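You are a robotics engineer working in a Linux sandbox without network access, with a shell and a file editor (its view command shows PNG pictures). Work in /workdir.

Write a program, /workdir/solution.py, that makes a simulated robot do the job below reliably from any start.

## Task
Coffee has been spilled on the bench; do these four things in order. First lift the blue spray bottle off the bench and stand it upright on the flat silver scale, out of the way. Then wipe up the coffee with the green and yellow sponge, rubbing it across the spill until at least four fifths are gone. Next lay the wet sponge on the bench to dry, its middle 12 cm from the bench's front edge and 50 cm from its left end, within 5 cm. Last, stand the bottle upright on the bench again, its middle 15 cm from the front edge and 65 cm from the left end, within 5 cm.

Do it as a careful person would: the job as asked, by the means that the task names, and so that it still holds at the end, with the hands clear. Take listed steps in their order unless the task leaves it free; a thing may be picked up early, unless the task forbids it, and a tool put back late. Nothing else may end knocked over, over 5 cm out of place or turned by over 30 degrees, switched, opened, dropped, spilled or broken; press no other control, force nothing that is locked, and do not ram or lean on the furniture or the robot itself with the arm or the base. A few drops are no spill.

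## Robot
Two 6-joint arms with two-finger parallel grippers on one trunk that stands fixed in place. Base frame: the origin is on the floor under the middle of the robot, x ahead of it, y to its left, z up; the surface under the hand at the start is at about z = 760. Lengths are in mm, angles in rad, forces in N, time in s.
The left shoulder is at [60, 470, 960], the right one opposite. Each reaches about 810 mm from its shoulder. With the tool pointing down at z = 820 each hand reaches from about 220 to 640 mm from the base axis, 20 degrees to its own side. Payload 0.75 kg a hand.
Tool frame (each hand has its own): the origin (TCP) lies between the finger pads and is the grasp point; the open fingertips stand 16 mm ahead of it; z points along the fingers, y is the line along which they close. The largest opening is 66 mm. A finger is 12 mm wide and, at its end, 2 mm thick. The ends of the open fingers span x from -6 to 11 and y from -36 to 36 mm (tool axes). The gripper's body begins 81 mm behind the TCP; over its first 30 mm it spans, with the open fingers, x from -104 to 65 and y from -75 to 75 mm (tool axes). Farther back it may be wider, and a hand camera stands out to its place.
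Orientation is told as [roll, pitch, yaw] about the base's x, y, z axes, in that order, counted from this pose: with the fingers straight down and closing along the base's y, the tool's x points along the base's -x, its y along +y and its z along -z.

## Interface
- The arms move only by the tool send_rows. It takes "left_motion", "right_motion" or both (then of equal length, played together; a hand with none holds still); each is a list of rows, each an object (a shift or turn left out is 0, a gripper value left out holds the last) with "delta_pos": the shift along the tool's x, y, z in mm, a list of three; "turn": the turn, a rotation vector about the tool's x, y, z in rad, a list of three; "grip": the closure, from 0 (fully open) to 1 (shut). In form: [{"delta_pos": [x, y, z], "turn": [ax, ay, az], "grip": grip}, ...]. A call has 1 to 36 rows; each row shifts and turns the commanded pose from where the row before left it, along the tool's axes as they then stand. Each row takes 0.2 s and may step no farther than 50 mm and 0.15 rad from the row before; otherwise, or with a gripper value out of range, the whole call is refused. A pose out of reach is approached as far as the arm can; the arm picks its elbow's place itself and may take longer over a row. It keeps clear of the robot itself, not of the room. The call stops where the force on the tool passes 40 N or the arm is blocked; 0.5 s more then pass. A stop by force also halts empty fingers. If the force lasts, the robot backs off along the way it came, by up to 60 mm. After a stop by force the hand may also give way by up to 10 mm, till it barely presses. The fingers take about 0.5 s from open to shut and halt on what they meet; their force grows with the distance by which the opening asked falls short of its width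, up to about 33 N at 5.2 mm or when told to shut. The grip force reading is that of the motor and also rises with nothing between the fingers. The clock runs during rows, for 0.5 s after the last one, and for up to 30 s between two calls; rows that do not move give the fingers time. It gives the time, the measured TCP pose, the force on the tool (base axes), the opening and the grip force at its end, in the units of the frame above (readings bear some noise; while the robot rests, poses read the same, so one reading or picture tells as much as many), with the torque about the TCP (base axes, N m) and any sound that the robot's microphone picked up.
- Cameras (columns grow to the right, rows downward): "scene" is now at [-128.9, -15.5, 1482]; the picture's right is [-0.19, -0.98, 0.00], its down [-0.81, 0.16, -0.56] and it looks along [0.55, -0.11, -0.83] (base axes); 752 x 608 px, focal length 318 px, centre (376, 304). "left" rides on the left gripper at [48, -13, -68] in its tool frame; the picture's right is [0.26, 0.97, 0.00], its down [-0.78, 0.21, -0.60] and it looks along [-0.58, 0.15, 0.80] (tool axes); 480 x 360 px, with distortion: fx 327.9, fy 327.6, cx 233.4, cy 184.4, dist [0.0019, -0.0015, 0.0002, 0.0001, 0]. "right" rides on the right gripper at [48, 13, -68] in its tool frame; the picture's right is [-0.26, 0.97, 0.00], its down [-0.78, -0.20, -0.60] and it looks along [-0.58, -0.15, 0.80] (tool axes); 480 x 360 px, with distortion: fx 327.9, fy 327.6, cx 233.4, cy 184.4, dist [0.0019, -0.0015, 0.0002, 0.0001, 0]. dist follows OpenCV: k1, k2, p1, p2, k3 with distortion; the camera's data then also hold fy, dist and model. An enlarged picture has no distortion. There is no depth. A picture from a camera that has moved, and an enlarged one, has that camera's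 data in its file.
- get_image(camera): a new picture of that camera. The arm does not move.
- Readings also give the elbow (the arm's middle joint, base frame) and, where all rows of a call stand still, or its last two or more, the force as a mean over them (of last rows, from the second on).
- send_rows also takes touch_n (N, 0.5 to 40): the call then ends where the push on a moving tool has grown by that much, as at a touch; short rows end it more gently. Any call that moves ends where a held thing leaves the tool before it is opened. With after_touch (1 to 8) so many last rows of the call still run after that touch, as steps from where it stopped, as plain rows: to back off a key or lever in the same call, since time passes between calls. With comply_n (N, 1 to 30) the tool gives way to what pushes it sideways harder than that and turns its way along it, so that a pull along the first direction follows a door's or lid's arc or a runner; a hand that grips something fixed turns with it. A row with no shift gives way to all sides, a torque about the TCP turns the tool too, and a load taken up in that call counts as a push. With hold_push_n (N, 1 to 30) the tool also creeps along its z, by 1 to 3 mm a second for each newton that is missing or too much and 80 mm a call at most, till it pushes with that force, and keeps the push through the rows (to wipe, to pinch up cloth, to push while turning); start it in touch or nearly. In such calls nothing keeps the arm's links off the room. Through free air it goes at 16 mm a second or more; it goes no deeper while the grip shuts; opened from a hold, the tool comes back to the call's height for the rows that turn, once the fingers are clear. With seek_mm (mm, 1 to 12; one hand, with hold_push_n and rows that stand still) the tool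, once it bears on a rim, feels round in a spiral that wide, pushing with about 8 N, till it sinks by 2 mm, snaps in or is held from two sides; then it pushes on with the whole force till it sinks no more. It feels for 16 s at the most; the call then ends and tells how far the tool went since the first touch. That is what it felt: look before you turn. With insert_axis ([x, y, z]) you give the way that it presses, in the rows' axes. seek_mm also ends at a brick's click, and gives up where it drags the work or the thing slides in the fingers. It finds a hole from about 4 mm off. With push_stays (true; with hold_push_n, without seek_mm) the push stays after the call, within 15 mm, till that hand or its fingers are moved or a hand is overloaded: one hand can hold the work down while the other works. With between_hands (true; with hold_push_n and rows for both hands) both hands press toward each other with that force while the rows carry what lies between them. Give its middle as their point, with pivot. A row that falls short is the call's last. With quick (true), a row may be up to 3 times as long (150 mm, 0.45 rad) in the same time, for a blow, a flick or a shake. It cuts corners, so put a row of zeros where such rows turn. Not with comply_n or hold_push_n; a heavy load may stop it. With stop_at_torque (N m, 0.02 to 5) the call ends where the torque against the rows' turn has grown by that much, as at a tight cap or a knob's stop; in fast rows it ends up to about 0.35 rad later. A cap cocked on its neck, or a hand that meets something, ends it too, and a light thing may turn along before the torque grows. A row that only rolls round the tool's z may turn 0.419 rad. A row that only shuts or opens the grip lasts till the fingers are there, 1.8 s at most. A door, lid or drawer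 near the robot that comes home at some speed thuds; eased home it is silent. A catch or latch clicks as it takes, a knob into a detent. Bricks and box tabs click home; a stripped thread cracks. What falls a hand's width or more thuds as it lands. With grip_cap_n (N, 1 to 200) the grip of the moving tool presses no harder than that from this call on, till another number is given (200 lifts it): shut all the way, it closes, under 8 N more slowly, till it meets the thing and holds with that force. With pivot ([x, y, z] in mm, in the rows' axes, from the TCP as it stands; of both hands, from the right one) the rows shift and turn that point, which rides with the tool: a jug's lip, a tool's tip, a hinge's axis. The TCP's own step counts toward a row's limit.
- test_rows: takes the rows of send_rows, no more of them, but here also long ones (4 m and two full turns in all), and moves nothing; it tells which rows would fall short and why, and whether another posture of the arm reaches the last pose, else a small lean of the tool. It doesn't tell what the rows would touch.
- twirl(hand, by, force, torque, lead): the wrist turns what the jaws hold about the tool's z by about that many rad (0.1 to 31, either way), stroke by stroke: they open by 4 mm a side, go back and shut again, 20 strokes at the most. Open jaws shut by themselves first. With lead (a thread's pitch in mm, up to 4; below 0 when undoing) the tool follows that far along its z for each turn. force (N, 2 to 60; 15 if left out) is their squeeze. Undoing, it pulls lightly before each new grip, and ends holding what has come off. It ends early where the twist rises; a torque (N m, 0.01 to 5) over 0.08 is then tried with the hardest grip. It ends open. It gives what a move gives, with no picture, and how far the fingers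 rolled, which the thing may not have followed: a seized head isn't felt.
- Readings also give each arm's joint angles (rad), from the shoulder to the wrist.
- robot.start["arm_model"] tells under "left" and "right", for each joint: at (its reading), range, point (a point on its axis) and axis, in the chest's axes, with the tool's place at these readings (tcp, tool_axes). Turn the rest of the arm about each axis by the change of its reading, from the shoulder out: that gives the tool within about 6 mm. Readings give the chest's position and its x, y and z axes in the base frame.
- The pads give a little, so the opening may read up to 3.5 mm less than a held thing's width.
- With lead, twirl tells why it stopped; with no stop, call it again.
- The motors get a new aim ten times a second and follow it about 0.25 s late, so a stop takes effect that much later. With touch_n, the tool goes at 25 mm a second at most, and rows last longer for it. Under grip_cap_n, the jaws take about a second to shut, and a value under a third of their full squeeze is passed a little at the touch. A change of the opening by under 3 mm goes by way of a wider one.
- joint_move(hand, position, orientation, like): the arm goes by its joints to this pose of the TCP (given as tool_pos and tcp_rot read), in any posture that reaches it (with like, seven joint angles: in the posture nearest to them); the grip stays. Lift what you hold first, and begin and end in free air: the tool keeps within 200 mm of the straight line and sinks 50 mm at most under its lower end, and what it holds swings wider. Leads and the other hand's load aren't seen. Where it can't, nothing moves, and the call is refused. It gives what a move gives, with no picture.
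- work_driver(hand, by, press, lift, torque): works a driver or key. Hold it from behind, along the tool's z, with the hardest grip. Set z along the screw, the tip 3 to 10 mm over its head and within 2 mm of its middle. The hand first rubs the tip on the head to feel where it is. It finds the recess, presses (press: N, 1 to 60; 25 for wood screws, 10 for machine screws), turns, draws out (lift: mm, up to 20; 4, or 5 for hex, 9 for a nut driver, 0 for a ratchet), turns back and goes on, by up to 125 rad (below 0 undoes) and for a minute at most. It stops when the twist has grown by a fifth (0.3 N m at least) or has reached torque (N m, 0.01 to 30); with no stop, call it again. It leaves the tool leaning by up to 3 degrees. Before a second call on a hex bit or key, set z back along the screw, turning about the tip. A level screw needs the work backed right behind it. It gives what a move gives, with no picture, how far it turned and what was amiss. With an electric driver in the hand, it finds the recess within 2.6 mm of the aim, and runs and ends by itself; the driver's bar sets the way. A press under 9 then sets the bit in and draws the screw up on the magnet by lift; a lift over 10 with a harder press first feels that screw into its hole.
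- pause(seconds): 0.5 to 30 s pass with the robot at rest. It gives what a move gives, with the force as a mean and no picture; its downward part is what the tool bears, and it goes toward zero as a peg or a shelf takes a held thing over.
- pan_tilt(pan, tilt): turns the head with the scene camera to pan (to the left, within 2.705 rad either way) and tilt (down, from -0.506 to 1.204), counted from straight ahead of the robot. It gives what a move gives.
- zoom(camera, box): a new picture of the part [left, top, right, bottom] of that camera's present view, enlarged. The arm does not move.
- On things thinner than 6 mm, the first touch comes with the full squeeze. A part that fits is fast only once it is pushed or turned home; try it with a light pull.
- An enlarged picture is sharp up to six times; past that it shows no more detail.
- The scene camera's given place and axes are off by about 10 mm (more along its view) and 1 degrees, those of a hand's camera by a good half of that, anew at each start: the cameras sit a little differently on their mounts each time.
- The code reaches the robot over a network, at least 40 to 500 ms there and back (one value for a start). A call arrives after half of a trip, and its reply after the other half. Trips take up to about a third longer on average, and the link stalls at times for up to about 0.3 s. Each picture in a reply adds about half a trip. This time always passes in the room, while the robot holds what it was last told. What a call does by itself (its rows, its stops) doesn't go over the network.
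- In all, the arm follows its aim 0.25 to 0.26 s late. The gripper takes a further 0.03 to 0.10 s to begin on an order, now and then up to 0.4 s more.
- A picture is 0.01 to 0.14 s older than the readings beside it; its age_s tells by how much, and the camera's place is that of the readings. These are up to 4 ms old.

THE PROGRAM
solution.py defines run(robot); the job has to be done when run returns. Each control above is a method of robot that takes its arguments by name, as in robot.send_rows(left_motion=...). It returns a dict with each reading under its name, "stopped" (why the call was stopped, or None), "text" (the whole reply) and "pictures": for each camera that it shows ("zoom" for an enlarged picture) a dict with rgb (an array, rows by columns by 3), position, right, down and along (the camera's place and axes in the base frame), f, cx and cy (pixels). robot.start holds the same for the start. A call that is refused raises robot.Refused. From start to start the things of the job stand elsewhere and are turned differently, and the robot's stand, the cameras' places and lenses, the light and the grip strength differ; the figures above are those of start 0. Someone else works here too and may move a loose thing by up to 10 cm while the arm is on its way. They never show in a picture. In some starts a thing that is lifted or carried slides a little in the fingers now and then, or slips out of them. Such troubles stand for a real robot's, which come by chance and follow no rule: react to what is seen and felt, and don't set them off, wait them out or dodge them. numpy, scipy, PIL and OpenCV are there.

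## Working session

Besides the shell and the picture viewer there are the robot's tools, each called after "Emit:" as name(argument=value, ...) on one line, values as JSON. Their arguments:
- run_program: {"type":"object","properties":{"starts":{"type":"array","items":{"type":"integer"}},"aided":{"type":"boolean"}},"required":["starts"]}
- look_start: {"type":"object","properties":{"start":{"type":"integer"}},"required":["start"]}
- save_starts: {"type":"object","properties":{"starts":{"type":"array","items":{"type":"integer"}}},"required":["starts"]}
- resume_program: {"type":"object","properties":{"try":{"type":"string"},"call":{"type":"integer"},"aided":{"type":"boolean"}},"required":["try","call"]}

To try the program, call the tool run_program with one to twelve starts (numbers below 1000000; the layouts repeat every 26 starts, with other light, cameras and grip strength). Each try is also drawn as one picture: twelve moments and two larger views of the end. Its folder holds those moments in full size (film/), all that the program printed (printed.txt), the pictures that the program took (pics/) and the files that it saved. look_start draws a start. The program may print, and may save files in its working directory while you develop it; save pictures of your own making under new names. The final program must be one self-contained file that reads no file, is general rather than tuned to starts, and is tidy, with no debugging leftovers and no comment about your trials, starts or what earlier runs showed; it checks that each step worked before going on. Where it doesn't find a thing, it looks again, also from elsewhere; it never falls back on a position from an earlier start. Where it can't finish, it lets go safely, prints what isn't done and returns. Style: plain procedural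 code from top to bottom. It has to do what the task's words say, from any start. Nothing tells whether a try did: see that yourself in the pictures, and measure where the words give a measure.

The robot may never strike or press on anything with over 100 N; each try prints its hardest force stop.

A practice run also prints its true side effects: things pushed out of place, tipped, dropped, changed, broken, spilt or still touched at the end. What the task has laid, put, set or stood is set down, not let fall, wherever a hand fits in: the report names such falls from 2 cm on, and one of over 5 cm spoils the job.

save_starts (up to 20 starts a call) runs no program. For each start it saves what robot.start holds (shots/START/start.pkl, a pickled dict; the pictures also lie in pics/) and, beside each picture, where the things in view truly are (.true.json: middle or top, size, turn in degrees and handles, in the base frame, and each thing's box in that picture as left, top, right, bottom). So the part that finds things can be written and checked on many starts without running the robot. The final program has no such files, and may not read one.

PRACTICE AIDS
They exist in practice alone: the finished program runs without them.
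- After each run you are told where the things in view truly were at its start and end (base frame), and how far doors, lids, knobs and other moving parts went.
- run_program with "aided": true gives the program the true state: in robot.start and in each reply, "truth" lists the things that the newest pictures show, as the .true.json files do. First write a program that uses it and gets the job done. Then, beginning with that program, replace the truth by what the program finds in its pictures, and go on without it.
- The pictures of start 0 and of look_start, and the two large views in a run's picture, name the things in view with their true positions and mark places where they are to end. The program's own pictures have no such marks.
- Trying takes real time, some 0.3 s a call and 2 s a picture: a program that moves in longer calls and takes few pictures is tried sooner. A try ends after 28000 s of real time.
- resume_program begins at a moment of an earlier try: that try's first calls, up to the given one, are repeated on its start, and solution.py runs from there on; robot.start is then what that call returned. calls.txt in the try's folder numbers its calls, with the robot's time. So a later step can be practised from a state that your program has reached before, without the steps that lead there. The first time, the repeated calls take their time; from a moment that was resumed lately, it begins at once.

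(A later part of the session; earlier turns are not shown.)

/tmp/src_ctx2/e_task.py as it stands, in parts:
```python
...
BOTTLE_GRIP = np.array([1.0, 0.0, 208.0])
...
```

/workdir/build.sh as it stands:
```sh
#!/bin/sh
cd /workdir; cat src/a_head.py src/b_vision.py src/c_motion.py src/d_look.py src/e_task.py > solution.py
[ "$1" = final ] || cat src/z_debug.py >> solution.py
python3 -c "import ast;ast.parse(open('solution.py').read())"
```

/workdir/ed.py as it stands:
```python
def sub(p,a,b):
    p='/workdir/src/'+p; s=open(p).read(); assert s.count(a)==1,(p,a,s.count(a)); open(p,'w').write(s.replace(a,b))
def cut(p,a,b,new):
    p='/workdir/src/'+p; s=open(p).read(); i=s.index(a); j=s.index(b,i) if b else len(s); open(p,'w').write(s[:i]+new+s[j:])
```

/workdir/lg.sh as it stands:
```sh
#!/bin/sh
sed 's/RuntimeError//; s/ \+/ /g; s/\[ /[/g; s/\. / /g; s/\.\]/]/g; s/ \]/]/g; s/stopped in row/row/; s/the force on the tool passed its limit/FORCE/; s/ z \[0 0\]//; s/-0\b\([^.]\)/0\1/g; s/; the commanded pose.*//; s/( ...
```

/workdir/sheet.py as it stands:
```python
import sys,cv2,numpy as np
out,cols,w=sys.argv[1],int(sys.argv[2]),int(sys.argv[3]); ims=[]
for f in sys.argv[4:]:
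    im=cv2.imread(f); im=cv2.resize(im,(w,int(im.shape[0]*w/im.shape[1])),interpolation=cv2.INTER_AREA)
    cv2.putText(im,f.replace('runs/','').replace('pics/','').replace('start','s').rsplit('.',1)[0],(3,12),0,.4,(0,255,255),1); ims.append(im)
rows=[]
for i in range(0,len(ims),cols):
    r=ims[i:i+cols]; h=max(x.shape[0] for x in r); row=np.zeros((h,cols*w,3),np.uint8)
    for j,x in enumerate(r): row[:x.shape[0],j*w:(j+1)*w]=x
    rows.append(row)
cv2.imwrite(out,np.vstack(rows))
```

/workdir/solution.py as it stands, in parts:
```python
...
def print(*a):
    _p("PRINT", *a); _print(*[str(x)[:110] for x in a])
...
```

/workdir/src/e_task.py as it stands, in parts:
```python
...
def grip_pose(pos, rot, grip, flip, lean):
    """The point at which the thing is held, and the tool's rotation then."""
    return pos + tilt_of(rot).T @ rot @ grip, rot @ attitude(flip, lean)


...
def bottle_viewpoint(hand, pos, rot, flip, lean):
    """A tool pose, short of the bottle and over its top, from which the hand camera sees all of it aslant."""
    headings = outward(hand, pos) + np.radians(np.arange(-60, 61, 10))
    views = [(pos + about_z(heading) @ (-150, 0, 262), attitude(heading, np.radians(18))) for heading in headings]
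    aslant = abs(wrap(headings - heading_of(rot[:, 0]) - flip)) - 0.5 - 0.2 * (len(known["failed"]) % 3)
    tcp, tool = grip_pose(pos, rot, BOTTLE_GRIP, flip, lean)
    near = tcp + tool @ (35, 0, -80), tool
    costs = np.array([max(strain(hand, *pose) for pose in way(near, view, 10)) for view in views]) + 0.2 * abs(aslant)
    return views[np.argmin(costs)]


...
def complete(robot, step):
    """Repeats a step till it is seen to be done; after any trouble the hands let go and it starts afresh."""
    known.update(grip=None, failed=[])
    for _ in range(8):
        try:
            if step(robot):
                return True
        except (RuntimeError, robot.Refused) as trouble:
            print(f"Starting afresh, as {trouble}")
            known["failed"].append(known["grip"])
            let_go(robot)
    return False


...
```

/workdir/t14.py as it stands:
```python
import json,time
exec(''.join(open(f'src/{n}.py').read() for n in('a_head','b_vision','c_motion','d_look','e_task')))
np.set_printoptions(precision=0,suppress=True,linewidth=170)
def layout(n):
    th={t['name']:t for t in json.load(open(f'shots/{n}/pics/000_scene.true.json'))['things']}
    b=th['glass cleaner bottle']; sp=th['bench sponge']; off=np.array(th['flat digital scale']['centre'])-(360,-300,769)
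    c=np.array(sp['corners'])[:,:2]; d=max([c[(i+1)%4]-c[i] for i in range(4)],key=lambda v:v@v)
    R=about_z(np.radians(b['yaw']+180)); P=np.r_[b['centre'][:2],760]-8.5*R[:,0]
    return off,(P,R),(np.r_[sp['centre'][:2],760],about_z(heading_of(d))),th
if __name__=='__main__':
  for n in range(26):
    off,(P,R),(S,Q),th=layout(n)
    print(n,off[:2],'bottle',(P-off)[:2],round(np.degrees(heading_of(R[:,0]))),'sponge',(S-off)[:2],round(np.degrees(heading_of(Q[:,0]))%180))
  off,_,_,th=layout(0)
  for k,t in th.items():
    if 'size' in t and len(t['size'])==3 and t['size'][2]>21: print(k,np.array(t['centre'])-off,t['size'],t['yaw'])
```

```bash
cd /workdir && grep -n "^def " src/e_task.py src/c_motion.py | cut -c1-110 && ./build.sh && python3 -c "import ast;ast.parse(open('solution.py').read());print('ok')"
```

```text
src/e_task.py:3:def awkwardness(hand, pos, rot, thing, lifting):
src/e_task.py:14:def plan_grip(thing, pos, rot, destinations, finals=np.radians(np.arange(-180, 180, 15))):
src/e_task.py:36:def plan_carry(thing, pos, rot, destinations, stopover):
src/e_task.py:54:def grip_pose(pos, rot, grip, flip, lean):
src/e_task.py:59:def put_back(robot, hand):
src/e_task.py:67:def leave_sponge(robot, hand):
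src/e_task.py:82:def let_go(robot):
src/e_task.py:97:def bottle_viewpoint(hand, pos, rot, flip, lean):
src/e_task.py:108:def take_bottle(robot, hand, seen, flip, lean):
src/e_task.py:130:def bottle_in_hand(robot, hand, held, standing):
src/e_task.py:140:def carry_bottle(robot, seen, place):
src/e_task.py:176:def roll_in_pose(tips, tool, side, stage):
src/e_task.py:184:def straddle_sponge(robot, hand, pos, rot, flip, lean):
src/e_task.py:203:def tip_sponge(robot, hand, pos, rot, flip, lean):
src/e_task.py:213:def take_sponge(robot, shape, seen, plan):
src/e_task.py:240:def check_sponge(hand):
src/e_task.py:245:def move_sponge(robot, place, height, step):
src/e_task.py:253:def put_sponge(robot, place):
src/e_task.py:263:def fetch_sponge(robot, destinations):
src/e_task.py:275:def strokes_over(patch):
src/e_task.py:287:def bottle_to_scale(robot):
src/e_task.py:297:def wipe_spill(robot):
src/e_task.py:318:def lay_sponge(robot):
src/e_task.py:329:def bottle_to_bench(robot):
src/e_task.py:338:def survey(robot):
src/e_task.py:354:def complete(robot, step):
src/e_task.py:368:def run(robot):
src/c_motion.py:3:def tool_pose(hand):
src/c_motion.py:8:def attitude(heading, lean):
src/c_motion.py:13:def outward(hand, pos):
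src/c_motion.py:17:def wrist_from_shoulder(hand, pos, rot):
src/c_motion.py:21:def strain(hand, pos, rot):
src/c_motion.py:38:def between(start, end, share):
src/c_motion.py:43:def way(start, end, count):
src/c_motion.py:48:def forward(hand, joints):
src/c_motion.py:62:def joints_for(hand, pose, joints):
src/c_motion.py:73:def present_joints(hand):
src/c_motion.py:77:def line(start, end, step):
src/c_motion.py:85:def rows_through(poses):
src/c_motion.py:90:def send(robot, hand, rows, **options):
src/c_motion.py:98:def follow(robot, hand, poses):
src/c_motion.py:115:def stretched(hand, pos, rot):
src/c_motion.py:119:def move(robot, hand, pos, rot, step=30.0, within=np.inf):
src/c_motion.py:145:def set_grip(robot, hand, closure, **options):
src/c_motion.py:150:def overhead(hand, pos, rot):
src/c_motion.py:157:def park(robot, hand):
src/c_motion.py:176:def travel(robot, hand, pos, rot):
src/c_motion.py:183:def lower_till_borne(robot, hand, depth):
src/c_motion.py:196:def release(robot, hand):
ok
```

Emit:
run_program(starts=[0,1,12,10,5,6], aided=true)

```text
start 0: the program ran to its end; ended at 222 s after 118 calls; force stops 0; side effects: none; picture: runs/028_start0/film.png
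truly, at the start (base frame, mm): glass cleaner bottle middle [436.0, -102.0, 872.0], turned 76.0 degrees; flat digital scale pan top [378.0, -300.0, 778.0], turned -90.0 degrees; bench sponge middle [333.0, 193.0, 776.0]; bench front top [410.0, -450.0, 760.0], turned -90.0 degrees; glass cleaner bottle trigger middle [428.0, -132.0, 940.0], turned to -0.0 degrees (shut 0.0, open 20.0); flat digital scale middle [360.0, -300.0, 769.0], turned -90.0 degrees; flat digital scale tare button middle [274.0, -355.0, 779.0], slid to -0.0 (shut 0.0, open 2.0); black hex nut middle [520.0, -183.0, 767.0], turned -70.0 degrees; undersize washer middle [519.0, -222.0, 765.0], turned -90.0 degrees; thin hex bolt middle [516.0, -142.0, 768.0], turned -12.0 degrees; blue goods tray middle [540.0, -180.0, 771.0], turned -90.0 degrees; large washer middle [560.0, -220.0, 765.0], turned -90.0 degrees; long hex bolt middle [560.0, -140.0, 769.0], turned 10.0 degrees; clear lot key middle [625.0, -81.0, 804.0], slid to -0.0 (shut 0.0, open 4.0); pen middle [525.0, 0.0, 765.0], turned -94.0 degrees; grey console cable middle [635.0, -235.0, 765.0]
truly, at the end (base frame, mm): glass cleaner bottle middle [366.0, -100.0, 872.0], turned 77.0 degrees; flat digital scale pan top [378.0, -300.0, 778.0], turned -90.0 degrees; bench sponge middle [344.0, 51.0, 776.0]; bench front top [410.0, -450.0, 760.0], turned -90.0 degrees; blue dust cloth middle [350.0, 389.0, 764.0], its own corners [[234.0, 493.0, 764.0], [245.0, 276.0, 763.0], [463.0, 287.0, 767.0], [453.0, 502.0, 765.0]], 100% lying open; flat digital scale tare button middle [274.0, -355.0, 779.0], slid to -0.0 (shut 0.0, open 2.0); flat digital scale middle [360.0, -300.0, 769.0], turned -90.0 degrees; old yellow lot card middle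 [528.0, 420.0, 760.0], its own corners [[493.0, 485.0, 760.0], [487.0, 358.0, 760.0], [563.0, 354.0, 760.0], [569.0, 481.0, 760.0]], 100% lying open; glass cleaner bottle trigger middle [359.0, -130.0, 940.0], turned to -0.0 degrees (shut 0.0, open 20.0); red reject tray middle [594.0, -512.0, 774.0], turned -90.0 degrees; green pass tray middle [594.0, -435.0, 774.0], turned -90.0 degrees; white lot card middle [620.0, 380.0, 760.0], turned -86.0 degrees; ink pad middle [528.0, 210.0, 767.0], turned -90.0 degrees
truly, parts that move: glass cleaner bottle trigger turns from 0 (shut) to 20 (open) degrees: -0 at the start, -0 to -0 on the way, -0 at the end; flat digital scale tare button slides from 0 (shut) to 2 (open) mm: -0 at the start, -0 to -0 on the way, -0 at the end; clear lot key slides from 0 (shut) to 4 (open) mm: -0 at the start, -0 to -0 on the way, -0 at the end; add to lot key slides from 0 (shut) to 4 (open) mm: -0 at the start, -0 to -0 on the way, -0 at the end; measure key slides from 0 (shut) to 4 (open) mm: -0 at the start, -0 to -0 on the way, -0 at the end; top lamp switch turns from -22 (shut) to 22 (open) degrees: 22 at the start, 22 to 22 on the way, 22 at the end; field knob turns from -35 (shut) to 35 (open) degrees: -35 at the start, -35 to -35 on the way, -35 at the end; ink pad lid turns from 0 (shut) to 182 (open) degrees: 182 at the start, 182 to 182 on the way, 182 at the end
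All four steps are done.

start 1: the program ran to its end; ended at 186 s after 96 calls; force stops 0; side effects: none; picture: runs/028_start1/film.png
truly, at the start (base frame, mm): glass cleaner bottle middle [422.0, -81.0, 872.0], turned -65.0 degrees; flat digital scale pan top [378.0, -300.0, 778.0], turned -90.0 degrees; bench sponge middle [394.0, 132.0, 776.0]; bench front top [410.0, -450.0, 760.0], turned -90.0 degrees; glass cleaner bottle trigger middle [409.0, -54.0, 940.0], turned to -0.0 degrees (shut 0.0, open 20.0); flat digital scale middle [360.0, -300.0, 769.0], turned -90.0 degrees; flat digital scale tare button middle [274.0, -355.0, 779.0], slid to -0.0 (shut 0.0, open 2.0); pen middle [525.0, 0.0, 765.0], turned -94.0 degrees; ink pad middle [528.0, 210.0, 767.0], turned -90.0 degrees; count key middle [625.0, 81.0, 804.0], slid to -0.0 (shut 0.0, open 4.0); undersize washer middle [519.0, -222.0, 765.0], turned -90.0 degrees; black hex nut middle [520.0, -183.0, 767.0], turned -70.0 degrees; measure key middle [625.0, 27.0, 804.0], slid to -0.0 (shut 0.0, open 4.0); blue goods tray middle [540.0, -180.0, 771.0], turned -90.0 degrees; add to lot key middle [625.0, -27.0, 804.0], slid to -0.0 (shut 0.0, open 4.0); ink pad lid middle [602.0, 210.0, 765.0], turned to 182.0 degrees (shut 0.0, open 182.0)
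truly, at the end (base frame, mm): glass cleaner bottle middle [372.0, -83.0, 872.0], turned -103.0 degrees; flat digital scale pan top [378.0, -300.0, 778.0], turned -90.0 degrees; bench sponge middle [334.0, 57.0, 776.0]; bench front top [410.0, -450.0, 760.0], turned -90.0 degrees; blue dust cloth middle [350.0, 389.0, 764.0], its own corners [[234.0, 493.0, 764.0], [245.0, 276.0, 763.0], [463.0, 287.0, 767.0], [453.0, 502.0, 765.0]], 100% lying open; flat digital scale tare button middle [274.0, -355.0, 779.0], slid to -0.0 (shut 0.0, open 2.0); flat digital scale middle [360.0, -300.0, 769.0], turned -90.0 degrees; old yellow lot card middle [528.0, 420.0, 760.0], its own corners [[493.0, 485.0, 760.0], [487.0, 358.0, 760.0], [563.0, 354.0, 760.0], [569.0, 481.0, 760.0]], 100% lying open; red reject tray middle [594.0, -512.0, 774.0], turned -90.0 degrees; green pass tray middle [594.0, -435.0, 774.0], turned -90.0 degrees; ink pad middle [528.0, 210.0, 767.0], turned -90.0 degrees; white lot card middle [620.0, 380.0, 760.0], turned -86.0 degrees
truly, parts that move: glass cleaner bottle trigger turns from 0 (shut) to 20 (open) degrees: -0 at the start, -0 to -0 on the way, -0 at the end; flat digital scale tare button slides from 0 (shut) to 2 (open) mm: -0 at the start, -0 to -0 on the way, -0 at the end; count key slides from 0 (shut) to 4 (open) mm: -0 at the start, -0 to -0 on the way, -0 at the end; measure key slides from 0 (shut) to 4 (open) mm: -0 at the start, -0 to -0 on the way, -0 at the end; add to lot key slides from 0 (shut) to 4 (open) mm: -0 at the start, -0 to -0 on the way, -0 at the end; ink pad lid turns from 0 (shut) to 182 (open) degrees: 182 at the start, 182 to 182 on the way, 182 at the end; clear lot key slides from 0 (shut) to 4 (open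) mm: -0 at the start, -0 to -0 on the way, -0 at the end; field knob turns from -35 (shut) to 35 (open) degrees: -35 at the start, -35 to -35 on the way, -35 at the end
All four steps are done.

start 12: the program ran to its end; ended at 246 s after 113 calls; force stops 0; side effects: none; picture: runs/028_start12/film.png
truly, at the start (base frame, mm): glass cleaner bottle middle [408.0, -126.0, 872.0], turned 93.0 degrees; flat digital scale pan top [378.0, -300.0, 778.0], turned -90.0 degrees; bench sponge middle [398.0, 77.0, 776.0]; bench front top [410.0, -450.0, 760.0], turned -90.0 degrees; glass cleaner bottle trigger middle [410.0, -156.0, 940.0], turned to -0.0 degrees (shut 0.0, open 20.0); flat digital scale middle [360.0, -300.0, 769.0], turned -90.0 degrees; pen middle [525.0, 0.0, 765.0], turned -94.0 degrees; green pass tray middle [594.0, -435.0, 774.0], turned -90.0 degrees; undersize washer middle [519.0, -222.0, 765.0], turned -90.0 degrees; flat digital scale tare button middle [274.0, -355.0, 779.0], slid to -0.0 (shut 0.0, open 2.0); hex nut middle [702.0, -361.0, 823.0], turned -78.0 degrees; ink pad middle [528.0, 210.0, 767.0], turned -90.0 degrees; red reject tray middle [594.0, -512.0, 774.0], turned -90.0 degrees; long hex bolt middle [715.0, -350.0, 825.0], turned 6.0 degrees; small washer middle [715.0, -381.0, 821.0], turned -90.0 degrees; black hex nut middle [520.0, -183.0, 767.0], turned -70.0 degrees
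truly, at the end (base frame, mm): glass cleaner bottle middle [370.0, -100.0, 872.0], turned 79.0 degrees; flat digital scale pan top [378.0, -300.0, 778.0], turned -90.0 degrees; bench sponge middle [342.0, 30.0, 776.0]; bench front top [410.0, -450.0, 760.0], turned -90.0 degrees; blue dust cloth middle [350.0, 389.0, 764.0], its own corners [[234.0, 493.0, 764.0], [245.0, 276.0, 763.0], [463.0, 287.0, 767.0], [453.0, 502.0, 765.0]], 100% lying open; flat digital scale tare button middle [274.0, -355.0, 779.0], slid to -0.0 (shut 0.0, open 2.0); flat digital scale middle [360.0, -300.0, 769.0], turned -90.0 degrees; old yellow lot card middle [528.0, 420.0, 760.0], its own corners [[493.0, 485.0, 760.0], [487.0, 358.0, 760.0], [563.0, 354.0, 760.0], [569.0, 481.0, 760.0]], 100% lying open; glass cleaner bottle trigger middle [364.0, -130.0, 940.0], turned to -0.0 degrees (shut 0.0, open 20.0); red reject tray middle [594.0, -512.0, 774.0], turned -90.0 degrees; green pass tray middle [594.0, -435.0, 774.0], turned -90.0 degrees; white lot card middle [620.0, 380.0, 760.0], turned -86.0 degrees; ink pad middle [528.0, 210.0, 767.0], turned -90.0 degrees
truly, parts that move: glass cleaner bottle trigger turns from 0 (shut) to 20 (open) degrees: -0 at the start, -0 to -0 on the way, -0 at the end; flat digital scale tare button slides from 0 (shut) to 2 (open) mm: -0 at the start, -0 to -0 on the way, -0 at the end; clear lot key slides from 0 (shut) to 4 (open) mm: -0 at the start, -0 to -0 on the way, -0 at the end; add to lot key slides from 0 (shut) to 4 (open) mm: -0 at the start, -0 to -0 on the way, -0 at the end; measure key slides from 0 (shut) to 4 (open) mm: -0 at the start, -0 to -0 on the way, -0 at the end; field knob turns from -35 (shut) to 35 (open)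 degrees: -35 at the start, -35 to -35 on the way, -35 at the end; top lamp switch turns from -22 (shut) to 22 (open) degrees: 22 at the start, 22 to 22 on the way, 22 at the end; count key slides from 0 (shut) to 4 (open) mm: -0 at the start, -0 to -0 on the way, -0 at the end
Starting afresh, as the right arm was stopped: stopped in row 2 (right hand): the held thing left the tool; th
All four steps are done.

start 10: the program ran to its end; ended at 280 s after 141 calls; force stops 0; side effects: none; picture: runs/028_start10/film.png
truly, at the start (base frame, mm): glass cleaner bottle middle [479.0, 15.0, 872.0], turned -6.0 degrees; flat digital scale pan top [428.0, -150.0, 778.0], turned -90.0 degrees; bench sponge middle [493.0, 204.0, 776.0]; bench front top [460.0, -300.0, 760.0], turned -90.0 degrees; glass cleaner bottle trigger middle [448.0, 18.0, 940.0], turned to -0.0 degrees (shut 0.0, open 20.0); flat digital scale middle [410.0, -150.0, 769.0], turned -90.0 degrees; flat digital scale tare button middle [324.0, -205.0, 779.0], slid to -0.0 (shut 0.0, open 2.0); undersize washer middle [569.0, -72.0, 765.0], turned -90.0 degrees; black hex nut middle [570.0, -33.0, 767.0], turned -70.0 degrees; thin hex bolt middle [566.0, 8.0, 768.0], turned -12.0 degrees; blue goods tray middle [590.0, -30.0, 771.0], turned -90.0 degrees; large washer middle [610.0, -70.0, 765.0], turned -90.0 degrees; long hex bolt middle [610.0, 10.0, 769.0], turned 10.0 degrees; pen middle [575.0, 150.0, 765.0], turned -94.0 degrees; clear lot key middle [675.0, 69.0, 804.0], slid to -0.0 (shut 0.0, open 4.0); grey console cable middle [685.0, -84.0, 765.0]
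truly, at the end (base frame, mm): glass cleaner bottle middle [415.0, 67.0, 872.0], turned 33.0 degrees; flat digital scale pan top [428.0, -150.0, 778.0], turned -90.0 degrees; bench sponge middle [383.0, 216.0, 776.0]; bench front top [460.0, -300.0, 760.0], turned -90.0 degrees; blue dust cloth middle [400.0, 539.0, 764.0], its own corners [[284.0, 643.0, 764.0], [295.0, 426.0, 763.0], [513.0, 437.0, 767.0], [503.0, 652.0, 765.0]], 100% lying open; flat digital scale tare button middle [324.0, -205.0, 779.0], slid to -0.0 (shut 0.0, open 2.0); ink pad middle [578.0, 360.0, 767.0], turned -90.0 degrees; glass cleaner bottle trigger middle [390.0, 51.0, 940.0], turned to -0.0 degrees (shut 0.0, open 20.0); old yellow lot card middle [578.0, 570.0, 760.0], its own corners [[543.0, 635.0, 760.0], [537.0, 509.0, 760.0], [613.0, 505.0, 760.0], [619.0, 631.0, 760.0]], 100% lying open
truly, parts that move: glass cleaner bottle trigger turns from 0 (shut) to 20 (open) degrees: -0 at the start, -0 to -0 on the way, -0 at the end; flat digital scale tare button slides from 0 (shut) to 2 (open) mm: -0 at the start, -0 to -0 on the way, -0 at the end; clear lot key slides from 0 (shut) to 4 (open) mm: -0 at the start, -0 to -0 on the way, -0 at the end; add to lot key slides from 0 (shut) to 4 (open) mm: -0 at the start, -0 to -0 on the way, -0 at the end; measure key slides from 0 (shut) to 4 (open) mm: -0 at the start, -0 to -0 on the way, -0 at the end; field knob turns from -35 (shut) to 35 (open) degrees: -35 at the start, -35 to -35 on the way, -35 at the end; top lamp switch turns from -22 (shut) to 22 (open) degrees: 22 at the start, 22 to 22 on the way, 22 at the end; count key slides from 0 (shut) to 4 (open) mm: -0 at the start, -0 to -0 on the way, -0 at the end
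Starting afresh, as the bottle is not where it was seen
All four steps are done.

start 5: the program ran to its end; ended at 259 s after 152 calls; force stops 0; side effects: none; picture: runs/028_start5/film.png
truly, at the start (base frame, mm): glass cleaner bottle middle [420.0, -1.0, 872.0], turned -56.0 degrees; flat digital scale pan top [378.0, -200.0, 778.0], turned -90.0 degrees; bench sponge middle [384.0, 271.0, 776.0]; bench front top [410.0, -350.0, 760.0], turned -90.0 degrees; glass cleaner bottle trigger middle [403.0, 24.0, 940.0], turned to -0.0 degrees (shut 0.0, open 20.0); flat digital scale middle [360.0, -200.0, 769.0], turned -90.0 degrees; flat digital scale tare button middle [274.0, -255.0, 779.0], slid to -0.0 (shut 0.0, open 2.0); ink pad middle [528.0, 310.0, 767.0], turned -90.0 degrees; black hex nut middle [520.0, -83.0, 767.0], turned -70.0 degrees; pen middle [525.0, 100.0, 765.0], turned -94.0 degrees; undersize washer middle [519.0, -122.0, 765.0], turned -90.0 degrees; thin hex bolt middle [516.0, -42.0, 768.0], turned -12.0 degrees; blue goods tray middle [540.0, -80.0, 771.0], turned -90.0 degrees; count key middle [625.0, 181.0, 804.0], slid to -0.0 (shut 0.0, open 4.0); large washer middle [560.0, -120.0, 765.0], turned -90.0 degrees; long hex bolt middle [560.0, -40.0, 769.0], turned 10.0 degrees
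truly, at the end (base frame, mm): glass cleaner bottle middle [374.0, 19.0, 872.0], turned -104.0 degrees; flat digital scale pan top [378.0, -200.0, 778.0], turned -90.0 degrees; bench sponge middle [338.0, 161.0, 776.0]; bench front top [410.0, -350.0, 760.0], turned -90.0 degrees; blue dust cloth middle [350.0, 489.0, 764.0], its own corners [[234.0, 593.0, 764.0], [245.0, 376.0, 763.0], [463.0, 387.0, 767.0], [453.0, 602.0, 765.0]], 100% lying open; flat digital scale tare button middle [274.0, -255.0, 779.0], slid to -0.0 (shut 0.0, open 2.0); old yellow lot card middle [528.0, 520.0, 760.0], its own corners [[493.0, 585.0, 760.0], [487.0, 458.0, 760.0], [563.0, 454.0, 760.0], [569.0, 581.0, 760.0]], 100% lying open; ink pad middle [528.0, 310.0, 767.0], turned -90.0 degrees; red reject tray middle [594.0, -412.0, 774.0], turned -90.0 degrees; flat digital scale middle [360.0, -200.0, 769.0], turned -90.0 degrees; glass cleaner bottle trigger middle [381.0, 49.0, 940.0], turned to -0.0 degrees (shut 0.0, open 20.0); white lot card middle [620.0, 480.0, 760.0], turned -86.0 degrees; ink pad lid middle [602.0, 310.0, 765.0], turned to 182.0 degrees (shut 0.0, open 182.0); green pass tray middle [594.0, -335.0, 774.0], turned -90.0 degrees
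truly, parts that move: glass cleaner bottle trigger turns from 0 (shut) to 20 (open) degrees: -0 at the start, -0 to -0 on the way, -0 at the end; flat digital scale tare button slides from 0 (shut) to 2 (open) mm: -0 at the start, -0 to -0 on the way, -0 at the end; count key slides from 0 (shut) to 4 (open) mm: -0 at the start, -0 to -0 on the way, -0 at the end; clear lot key slides from 0 (shut) to 4 (open) mm: -0 at the start, -0 to -0 on the way, -0 at the end; ink pad lid turns from 0 (shut) to 182 (open) degrees: 182 at the start, 182 to 182 on the way, 182 at the end; add to lot key slides from 0 (shut) to 4 (open) mm: -0 at the start, -0 to -0 on the way, -0 at the end; measure key slides from 0 (shut) to 4 (open) mm: -0 at the start, -0 to -0 on the way, -0 at the end; top lamp switch turns from -22 (shut) to 22 (open) degrees: 22 at the start, 22 to 22 on the way, 22 at the end
All four steps are done.

start 6: the program ran to its end; ended at 202 s after 97 calls; force stops 0; side effects: none; picture: runs/028_start6/film.png
truly, at the start (base frame, mm): glass cleaner bottle middle [416.0, -99.0, 872.0], turned -68.0 degrees; flat digital scale pan top [378.0, -300.0, 778.0], turned -90.0 degrees; bench sponge middle [373.0, 217.0, 776.0]; bench front top [410.0, -450.0, 760.0], turned -90.0 degrees; glass cleaner bottle trigger middle [404.0, -71.0, 940.0], turned to -0.0 degrees (shut 0.0, open 20.0); flat digital scale middle [360.0, -300.0, 769.0], turned -90.0 degrees; flat digital scale tare button middle [274.0, -355.0, 779.0], slid to -0.0 (shut 0.0, open 2.0); pen middle [525.0, 0.0, 765.0], turned -94.0 degrees; undersize washer middle [519.0, -222.0, 765.0], turned -90.0 degrees; ink pad middle [528.0, 210.0, 767.0], turned -90.0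 degrees; black hex nut middle [520.0, -183.0, 767.0], turned -70.0 degrees; blue goods tray middle [540.0, -180.0, 771.0], turned -90.0 degrees; large washer middle [560.0, -220.0, 765.0], turned -90.0 degrees; count key middle [625.0, 81.0, 804.0], slid to -0.0 (shut 0.0, open 4.0); measure key middle [625.0, 27.0, 804.0], slid to -0.0 (shut 0.0, open 4.0); add to lot key middle [625.0, -27.0, 804.0], slid to -0.0 (shut 0.0, open 4.0)
truly, at the end (base frame, mm): glass cleaner bottle middle [371.0, -87.0, 872.0], turned -124.0 degrees; flat digital scale pan top [378.0, -300.0, 778.0], turned -90.0 degrees; bench sponge middle [351.0, 46.0, 776.0]; bench front top [410.0, -450.0, 760.0], turned -90.0 degrees; blue dust cloth middle [350.0, 389.0, 764.0], its own corners [[234.0, 493.0, 764.0], [245.0, 276.0, 763.0], [463.0, 287.0, 767.0], [453.0, 502.0, 765.0]], 100% lying open; flat digital scale tare button middle [274.0, -355.0, 779.0], slid to -0.0 (shut 0.0, open 2.0); flat digital scale middle [360.0, -300.0, 769.0], turned -90.0 degrees; old yellow lot card middle [528.0, 420.0, 760.0], its own corners [[493.0, 485.0, 760.0], [487.0, 358.0, 760.0], [563.0, 354.0, 760.0], [569.0, 481.0, 760.0]], 100% lying open; red reject tray middle [594.0, -512.0, 774.0], turned -90.0 degrees; green pass tray middle [594.0, -435.0, 774.0], turned -90.0 degrees; white lot card middle [620.0, 380.0, 760.0], turned -86.0 degrees; ink pad middle [528.0, 210.0, 767.0], turned -90.0 degrees
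truly, parts that move: glass cleaner bottle trigger turns from 0 (shut) to 20 (open) degrees: -0 at the start, -0 to -0 on the way, -0 at the end; flat digital scale tare button slides from 0 (shut) to 2 (open) mm: -0 at the start, -0 to -0 on the way, -0 at the end; count key slides from 0 (shut) to 4 (open) mm: -0 at the start, -0 to -0 on the way, -0 at the end; measure key slides from 0 (shut) to 4 (open) mm: -0 at the start, -0 to -0 on the way, -0 at the end; add to lot key slides from 0 (shut) to 4 (open) mm: -0 at the start, -0 to -0 on the way, -0 at the end; clear lot key slides from 0 (shut) to 4 (open) mm: -0 at the start, -0 to -0 on the way, -0 at the end; field knob turns from -35 (shut) to 35 (open) degrees: -35 at the start, -35 to -35 on the way, -35 at the end; top lamp switch turns from -22 (shut) to 22 (open) degrees: 22 at the start, 22 to 22 on the way, 22 at the end
All four steps are done.
```

```bash
cd /workdir && ./lg.sh 028_start12 | grep -B9 -A22 "PRINT Starting" | cut -c1-170; grep -h "held thing" runs/028_start12/log.txt | head -1
```

```text
[27.4 c10] measure -> ([423.4 -113.5 759.1], <yaw -88.3 z [0.8 0.5]>) d [30.2 -3.8 -0.9] in tool [-137.8 -26.3 96] fit1 q [93 79] err [15.7 4 -0.4]
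[31.5 c11] move r at [425.4 -177.8 1012.9] err [-0.6 1.1 -1.9] rot 0.6 w 481 F [-16 -8 -6] op 66.1
[31.5 c12] measure -> ([411.6 -111.5 761.6], <yaw -90.8 z [1 1.3]>) d [-11.9 1.9 2.6] in tool [-37.9 10.9 71.3] fit2 q [94 42] err [3.4 6 2.3]
[35.9 c13] move r at [412.6 -113.5 973] err [1.1 0 0.4] rot 0.4 w 482 F [-13 -12 -2] op 66.1
[37.6 c14] set_grip -> 24.30 [412.8 -113 973.3] 24.9
[37.6 c15] sight_bottle -> ([398.1 -109 760], <yaw -90.6>) d [-13.5 2.5 0] fit3 q [83 87] err [-14 7.5 -0.5] tilt 1
[39.8 c16] move r at [411 -114.9 976.2] err [-1.8 -1.9 -9.1] rot 1.1 w 485 F [-3 -1 -14] op 23.9
[43.1 c18] send RAISED ('the right arm was stopped: row 2 (right hand): the held thing left the tool
[43.1 c18] move RAISED ('the right arm was stopped: row 2 (right hand): the held thing left the tool
[43.1 c18] PRINT Starting afresh, as the right arm was stopped: row 2 (right hand): the held thing left the tool
[44.9 c19] set_grip -> 65.70 [413.2 -113.5 1022.8] 0.1
[46.2 c20] move r at [413.9 -112.6 1046.9] err [0.7 0.9 -3.1] rot 0.2 w 515 F [-3 -1 -9] op 65.7
[52.4 c21] move r at [305.6 -499.8 1071.5] err [-4.4 0.2 1.5] rot 1.3 w 397 F [-2 2 -9] op 65.7
[52.4 c21] let_go 
[52.4 c22] find_scale -> ([346.1 -290.3 778], <yaw 2.7>) 
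[52.4 c24] find_bottle -> ([394.1 -114.4 760], <yaw -82.1>) fit4 q [87 90] err [-13.8 7.2 0.5]
[52.4 c24] plan_carry -> ((right, 3.14, 0.33, 1.57), [364 -289.5 778]) 
[60.4 c25] move r at [312.3 -240.9 1019.8] err [0.4 -1 -2.2] rot 1.3 w 378 F [-8 -9 -6] op 65.7
[60.4 c26] measure -> ([424.9 -120.6 759.5], <yaw -86.8 z [1.1 0]>) d [30.8 -6.2 -0.5] in tool [-139 -26.7 100.4] fit5 q [94 81] err [16.3 1 0]
[65.2 c27] move r at [429.2 -176.1 1019.9] err [0.2 0.6 -0.3] rot 0.4 w 506 F [-17 -10 -7] op 65.7
[65.2 c28] measure -> ([412.8 -117.3 761.4], <yaw -89.8 z [1.1 0.5]>) d [-12.1 3.3 1.9] in tool [-38.9 12.1 69.4] fit6 q [86 42] err [3.8 4.2 2]
[70.0 c29] move r at [413.2 -120.4 972.7] err [0.4 -1.1 0.3] rot 0.7 w 500 F [3 2 7] op 65.7
[71.7 c30] set_grip -> 23.90 [412.5 -119 972.2] 24.9
[71.7 c31] sight_bottle -> ([398.2 -113.3 760], <yaw -89.5>) d [-1.1 1.5 0] fit7 q [84 86] err [-13.8 8.2 -0.5] tilt 1
[73.8 c32] move r at [411.8 -120.2 978.5] err [-0.7 -1.2 -5.7] rot 0.7 w 504 F [-4 -3 -13] op 23.9
[77.4 c34] move r at [412.9 -118.6 1015.4] err [0.4 0.4 1.2] rot 0.4 w 520 F [19 16 -2] op 23.9
[77.4 c35] sight_bottle -> ([395.5 -112.5 804.4], <yaw -86.7 z [1.3 0.2]>) d [-3.1 0.4 1.2] fit8 q [89 88] err [-17 7 0.9] tilt 1
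[82.0 c36] move r at [375.4 -295.8 1018.3] err [-3 -0.6 4.1] rot 1.3 w 416 F [17 7 -2] op 23.9
[82.0 c37] sight_bottle -> ([363.3 -290.3 807.8], <yaw -86.7 z [0.1 0.5]>) d [2.2 -0.3 1.7] fit9 q [91 77] err [-11.2 2.2 0.4] tilt 2
[85.0 c38] move r at [376.3 -294 997.7] err [0.1 1 1.2] rot 0.2 w 405 F [2 0 2] op 23.9
[86.3 c39] move r at [375.8 -294.1 992.1] err [-0.5 -0.1 -0.6] rot 0.1 w 402 F [2 0 4] op 23.9
[87.6 c40] move r at [376.6 -293.7 989.4] err [0.3 0.3 2.3] rot 0.1 w 400 F [0 0 7] op 23.9
[  43.1 c18] send RAISED RuntimeError('the right arm was stopped: stopped in row 2 (right hand): the held thing left the tool; the commanded pose is now the measured one') 
```

```bash
cd /workdir && ./lg.sh 028_start10 | grep -B8 -A10 "PRINT Starting" | cut -c1-170; for r in runs/028_*; do echo $r; grep -h "sponge_clings\|coffee_left" $r/log.txt | cut -c1-150; done
```

```text
[68.3 c34] find_scale -> ([412.5 -137.5 778], <yaw 0.0>) 
[68.3 c36] find_bottle -> ([448.6 4.8 760], <yaw 179.1>) fit6 q [83 82] err [6.1 12.9 0.5]
[68.3 c36] plan_carry -> ((right, 3.14, 1.33, 0.00), [430.5 -137.5 778]) 
[76.6 c37] move r at [316.7 -73.4 1010.8] err [-2.9 -1.6 -11.2] rot 2.0 w 488 F [-7 -16 -7] op 66.0
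[76.6 c38] measure -> ([447.2 -15.7 758.8], <yaw 175.3 z [2 -2.4]>) d [-1.4 -20.5 -1.2] in tool [-121.7 -16.2 85.9] fit7 q [86 76] err [4.7 -7 -0.3]
[82.2 c39] move r at [353.5 -7.3 1020.3] err [-1.5 0.3 -0.5] rot 0.3 w 501 F [-3 -18 -1] op 66.0
[84.0 c40] move r at [355.1 -6.6 961.6] err [0.1 1 1.8] rot 0.2 w 492 F [-1 4 5] op 66.0
[84.0 c41] measure RAISED ('the bottle is not where it was seen') fit8 q [52 0] 
[84.0 c41] PRINT Starting afresh, as the bottle is not where it was seen
[86.5 c42] set_grip -> 66.00 [355.4 -6.9 958.8] 0.2
[88.5 c43] move r at [287.1 -1.4 989.7] err [0.3 0.5 -1] rot 0.4 w 492 F [2 -2 -9] op 66.0
[90.1 c44] move r at [286.8 -3.1 1049.4] err [-0.3 -1.7 -0.6] rot 0.1 w 503 F [1 -2 -9] op 66.0
[96.0 c45] move r at [308.7 -499.8 1063.3] err [-1.3 0.2 -6.7] rot 2.5 w 396 F [-11 4 -10] op 66.0
[96.0 c45] let_go 
[96.0 c46] find_scale -> ([412.5 -137.5 778], <yaw 0.0>) 
[96.0 c48] find_bottle -> ([448.5 4.8 760], <yaw 179.1>) fit9 q [83 81] err [6 13 0.5]
[96.0 c48] plan_carry -> ((right, 3.14, 1.16, 0.00), [430.5 -137.5 778]) 
[104.0 c49] move r at [337 -95.2 1016.1] err [2.2 -2.2 -5.9] rot 1.4 w 478 F [-8 -15 -5] op 66.0
[104.0 c50] measure -> ([452.8 -12.2 759], <yaw 173.0 z [2.4 -2.3]>) d [4.3 -17 -1] in tool [-120.5 -10.9 91] fit10 q [83 73] err [10.4 -3.2 -0.1]
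runs/028_start0
[  54.1 c33] coffee_left -> <3442 mean [ 310.2 -109.2  760. ]> 
[  95.4 c52] sponge_clings -> False fit11 q [100.   0.]  truth [404.0, 114.0, 776.0]
[ 163.4 c82] coffee_left -> <0 mean 0> 
[ 171.2 c87] sponge_clings -> False fit16 q [99.  0.]  truth [344.0, 51.0, 776.0]
runs/028_start1
[  62.0 c36] coffee_left -> <3596 mean [ 314.6 -114.7  760. ]> 
[ 125.3 c61] coffee_left -> <0 mean 0> 
[ 133.1 c66] sponge_clings -> False fit11 q [96.  0.]  truth [334.0, 57.0, 776.0]
runs/028_start10
[ 145.8 c78] coffee_left -> <3667 mean [363.9  62.9 760. ]> 
[ 210.9 c103] coffee_left -> <0 mean 0> 
[ 219.7 c108] sponge_clings -> False fit20 q [100.   0.]  truth [383.0, 216.0, 776.0]
runs/028_start12
[ 100.1 c51] coffee_left -> <3528 mean [293.6 -95.1 760. ]> 
[ 175.7 c77] coffee_left -> <0 mean 0> 
[ 184.6 c82] sponge_clings -> False fit15 q [98.  0.]  truth [342.0, 30.0, 776.0]
runs/028_start5
[ 127.7 c78] coffee_left -> <3571 mean [318.6  -4.2 760. ]> 
[ 182.9 c103] coffee_left -> <0 mean 0> 
[ 190.7 c108] sponge_clings -> False fit17 q [99.  0.]  truth [338.0, 161.0, 776.0]
runs/028_start6
[  68.7 c37] coffee_left -> <3500 mean [ 315.6 -110.8  760. ]> 
[ 135.1 c62] coffee_left -> <0 mean 0> 
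[ 143.8 c67] sponge_clings -> False fit11 q [99.  0.]  truth [351.0, 46.0, 776.0]
```

```bash
cd /workdir && python3 sheet.py /tmp/s.png 3 480 runs/028_start10/fit_07.jpg runs/028_start10/fit_08.jpg runs/028_start10/fit_11.jpg; grep -n "fit11" runs/028_start10/log.txt | cut -c1-200; cat runs/028_start12/calls.txt | sed -n 14,20p
```

```text
53:[ 111.8 c53] measure -> ([449.3 -20.4 752.7], <yaw 174.2 z [ 3.4 -3.4]>) d [-3.5 -8.2 -6.3] in tool [-24.4  -9.   87. ] fit11 q [84.  0.] err [  6.9 -11.5  -6.3]
14 37.6 s send_rows
15 38.1 s zoom
16 39.8 s send_rows
17 41.9 s send_rows
18 43.1 s send_rows
19 44.9 s send_rows
20 46.2 s send_rows
```

View /tmp/s.png

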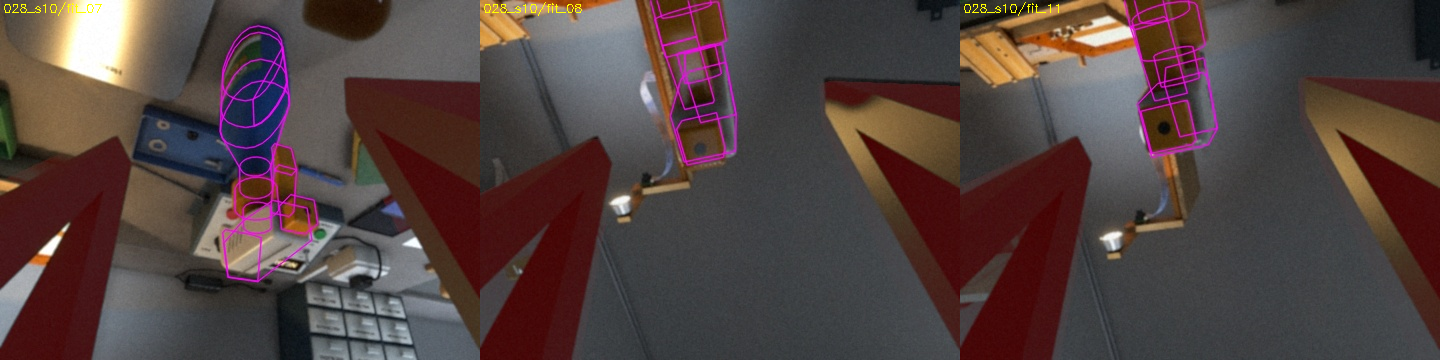

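View /workdir/runs/028_start12/film.png

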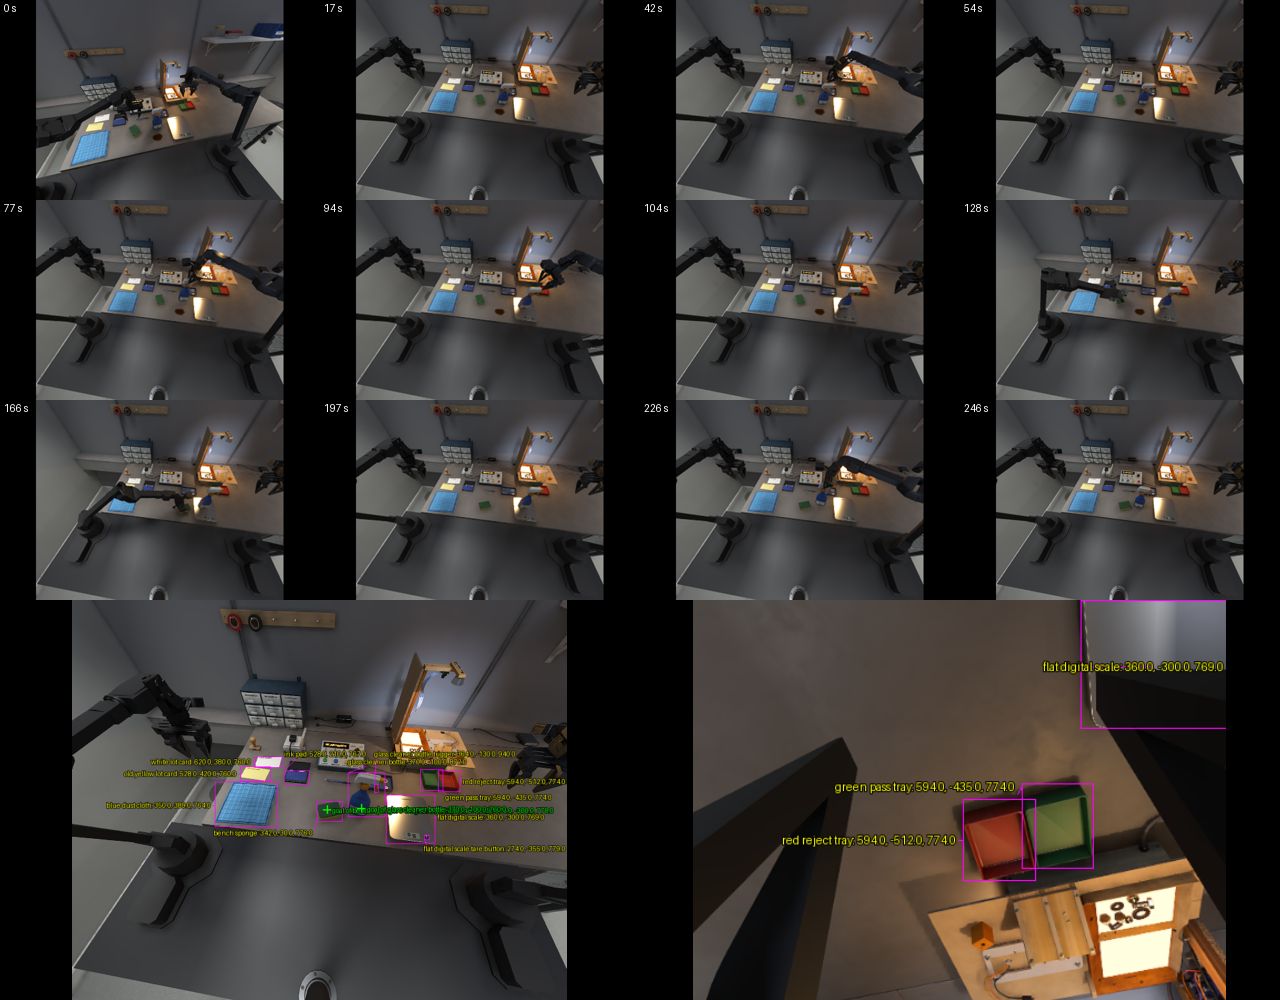

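```bash
cd /workdir && python3 - <<'EOF'
from ed import *
sub('e_task.py', '''def bottle_viewpoint(hand, pos, rot, flip, lean):''', '''def short_of_bottle(pos, rot, flip, lean):
    """The tool's pose for a last look at the bottle, just before the grip."""
    tcp, tool = grip_pose(pos, rot, BOTTLE_GRIP, flip, lean)
    return tcp + tool @ (35 + 30 * np.sin(lean) ** 4, 0, -55 - 30 * np.sin(lean)), tool


def bottle_viewpoint(hand, pos, rot, flip, lean):''')
sub('e_task.py', '''    tcp, tool = grip_pose(pos, rot, BOTTLE_GRIP, flip, lean)
    near = tcp + tool @ (35, 0, -80), tool
''', '''    near = short_of_bottle(pos, rot, flip, lean)
''')
sub('e_task.py', '''    tcp, tool = grip_pose(pos, rot, BOTTLE_GRIP, flip, lean)
    near = tcp + tool @ (35, 0, -55 - 30 * np.sin(lean))
''', '''    near, tool = short_of_bottle(pos, rot, flip, lean)
''')
sub('e_task.py', "for _ in range(8):\n        try:", "for _ in range(10):\n        try:")
EOF
./build.sh; export OMP_NUM_THREADS=1; python3 mock.py 0 | cut -c1-150
```

```text
0/0 r0.3/38 Sl0.2/0* Sl1.0/35 r0.2/19 | bend -0.26  roll 1.82  rate 0.17  w 549.66  rows 621 t3 []
1/0 r0.7/67 Sl1.0/35 r0.2/19 | bend -0.27  roll 2.22  rate 0.19  w 536.20  rows 514 t4 []
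2/0 l0.8/57 Sl0.0/0 r0.7/57 | bend -0.34  roll 1.95  rate 0.23  w 571.73  rows 469 t1 []
3/0 r0.6/67 Sl0.4/15 r0.3/38 | bend -0.41  roll 2.14  rate 0.17  w 550.29  rows 481 t0 []
4/0 r0.5/57 Sl0.4/15 r0.4/38 | bend -0.45  roll 1.82  rate 0.18  w 528.34  rows 454 t1 []
5/0 l0.5/48* r0.8/67 Sl0.4/20 r0.4/38 | bend -0.32  roll 2.15  rate 0.18  w 541.85  rows 619 t1 []
6/0 r0.5/57 Sl1.1/35 r0.2/19 | bend -0.25  roll 2.33  rate 0.22  w 536.26  rows 503 t3 []
7/0 r0.3/29 Sl1.0/35 r0.2/19 | bend -0.27  roll 2.56  rate 0.18  w 540.68  rows 471 t3 []
8/0 r0.5/48 Sl1.0/35 r0.2/19 | bend -0.26  roll 2.26  rate 0.16  w 549.76  rows 494 t3 []
9/0 r0.6/67 Sl0.3/15 r0.4/38 | bend -0.45  roll 2.14  rate 0.21  w 511.91  rows 442 t0 []
10/0 l1.0/76* r0.8/76 Sl0.4/15 r0.6/57 | bend -0.27  roll 2.26  rate 0.20  w 545.04  rows 619 t1 []
11/0 r0.8/76 Sl0.4/15 r0.4/38 | bend -0.29  roll 2.23  rate 0.18  w 511.17  rows 486 t1 []
12/0 r0.3/29 Sl1.1/35 r0.2/19 | bend -0.25  roll 2.33  rate 0.20  w 563.39  rows 505 t3 []
13/0 l0.5/48* r0.5/48 Sl0.2/5 r0.4/48 | bend -0.37  roll 2.01  rate 0.20  w 532.22  rows 598 t1 []
14/0 r0.3/38 Sl0.7/25 r0.3/29 | bend -0.26  roll 2.02  rate 0.15  w 530.99  rows 461 t2 []
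15/0 l1.0/76* r0.6/67 Sl0.3/15 r0.6/67 | bend -0.44  roll 2.17  rate 0.18  w 552.94  rows 603 t1 []
16/0 r0.5/57 Sl0.4/20 r0.3/38 | bend -0.41  roll 1.94  rate 0.16  w 528.18  rows 486 t1 []
17/0 r0.3/29 Sl1.1/35 r0.2/19 | bend -0.24  roll 2.19  rate 0.30 wipe_spill:move_sponge w 531.25  rows 474 t3 []
18/0 l0.8/76* r0.6/67 Sl0.3/15 r0.6/67 | bend -0.45  roll 2.17  rate 0.18  w 561.12  rows 629 t1 []
19/0 r1.4/67 Sl0.4/15 r0.7/48 | bend -0.32  roll 2.44  rate 0.25  w 542.10  rows 518 t1 []
20/0 r0.4/48 Sl0.4/15 r0.3/38 | bend -0.45  roll 1.68  rate 0.18  w 530.08  rows 491 t1 []
21/0 r0.5/48 Sl0.4/15 r0.3/38 | bend -0.32  roll 1.61  rate 0.19  w 527.71  rows 486 t1 []
22/0 r0.7/67 Sl0.6/25 r0.3/29 | bend -0.35  roll 2.19  rate 0.14  w 537.85  rows 500 t2 []
23/0 l0.5/48* r0.8/67 Sl0.3/20 r0.4/38 | bend -0.35  roll 2.15  rate 0.18  w 545.15  rows 609 t1 []
24/0 r0.5/57 Sl0.4/20 r0.3/38 | bend -0.41  roll 1.96  rate 0.17  w 539.54  rows 493 t0 []
25/0 l0.6/67* r0.5/48 Sl0.2/5 r0.4/48 | bend -0.39  roll 2.05  rate 0.17  w 551.25  rows 585 t1 []
1 flagged of 26
```

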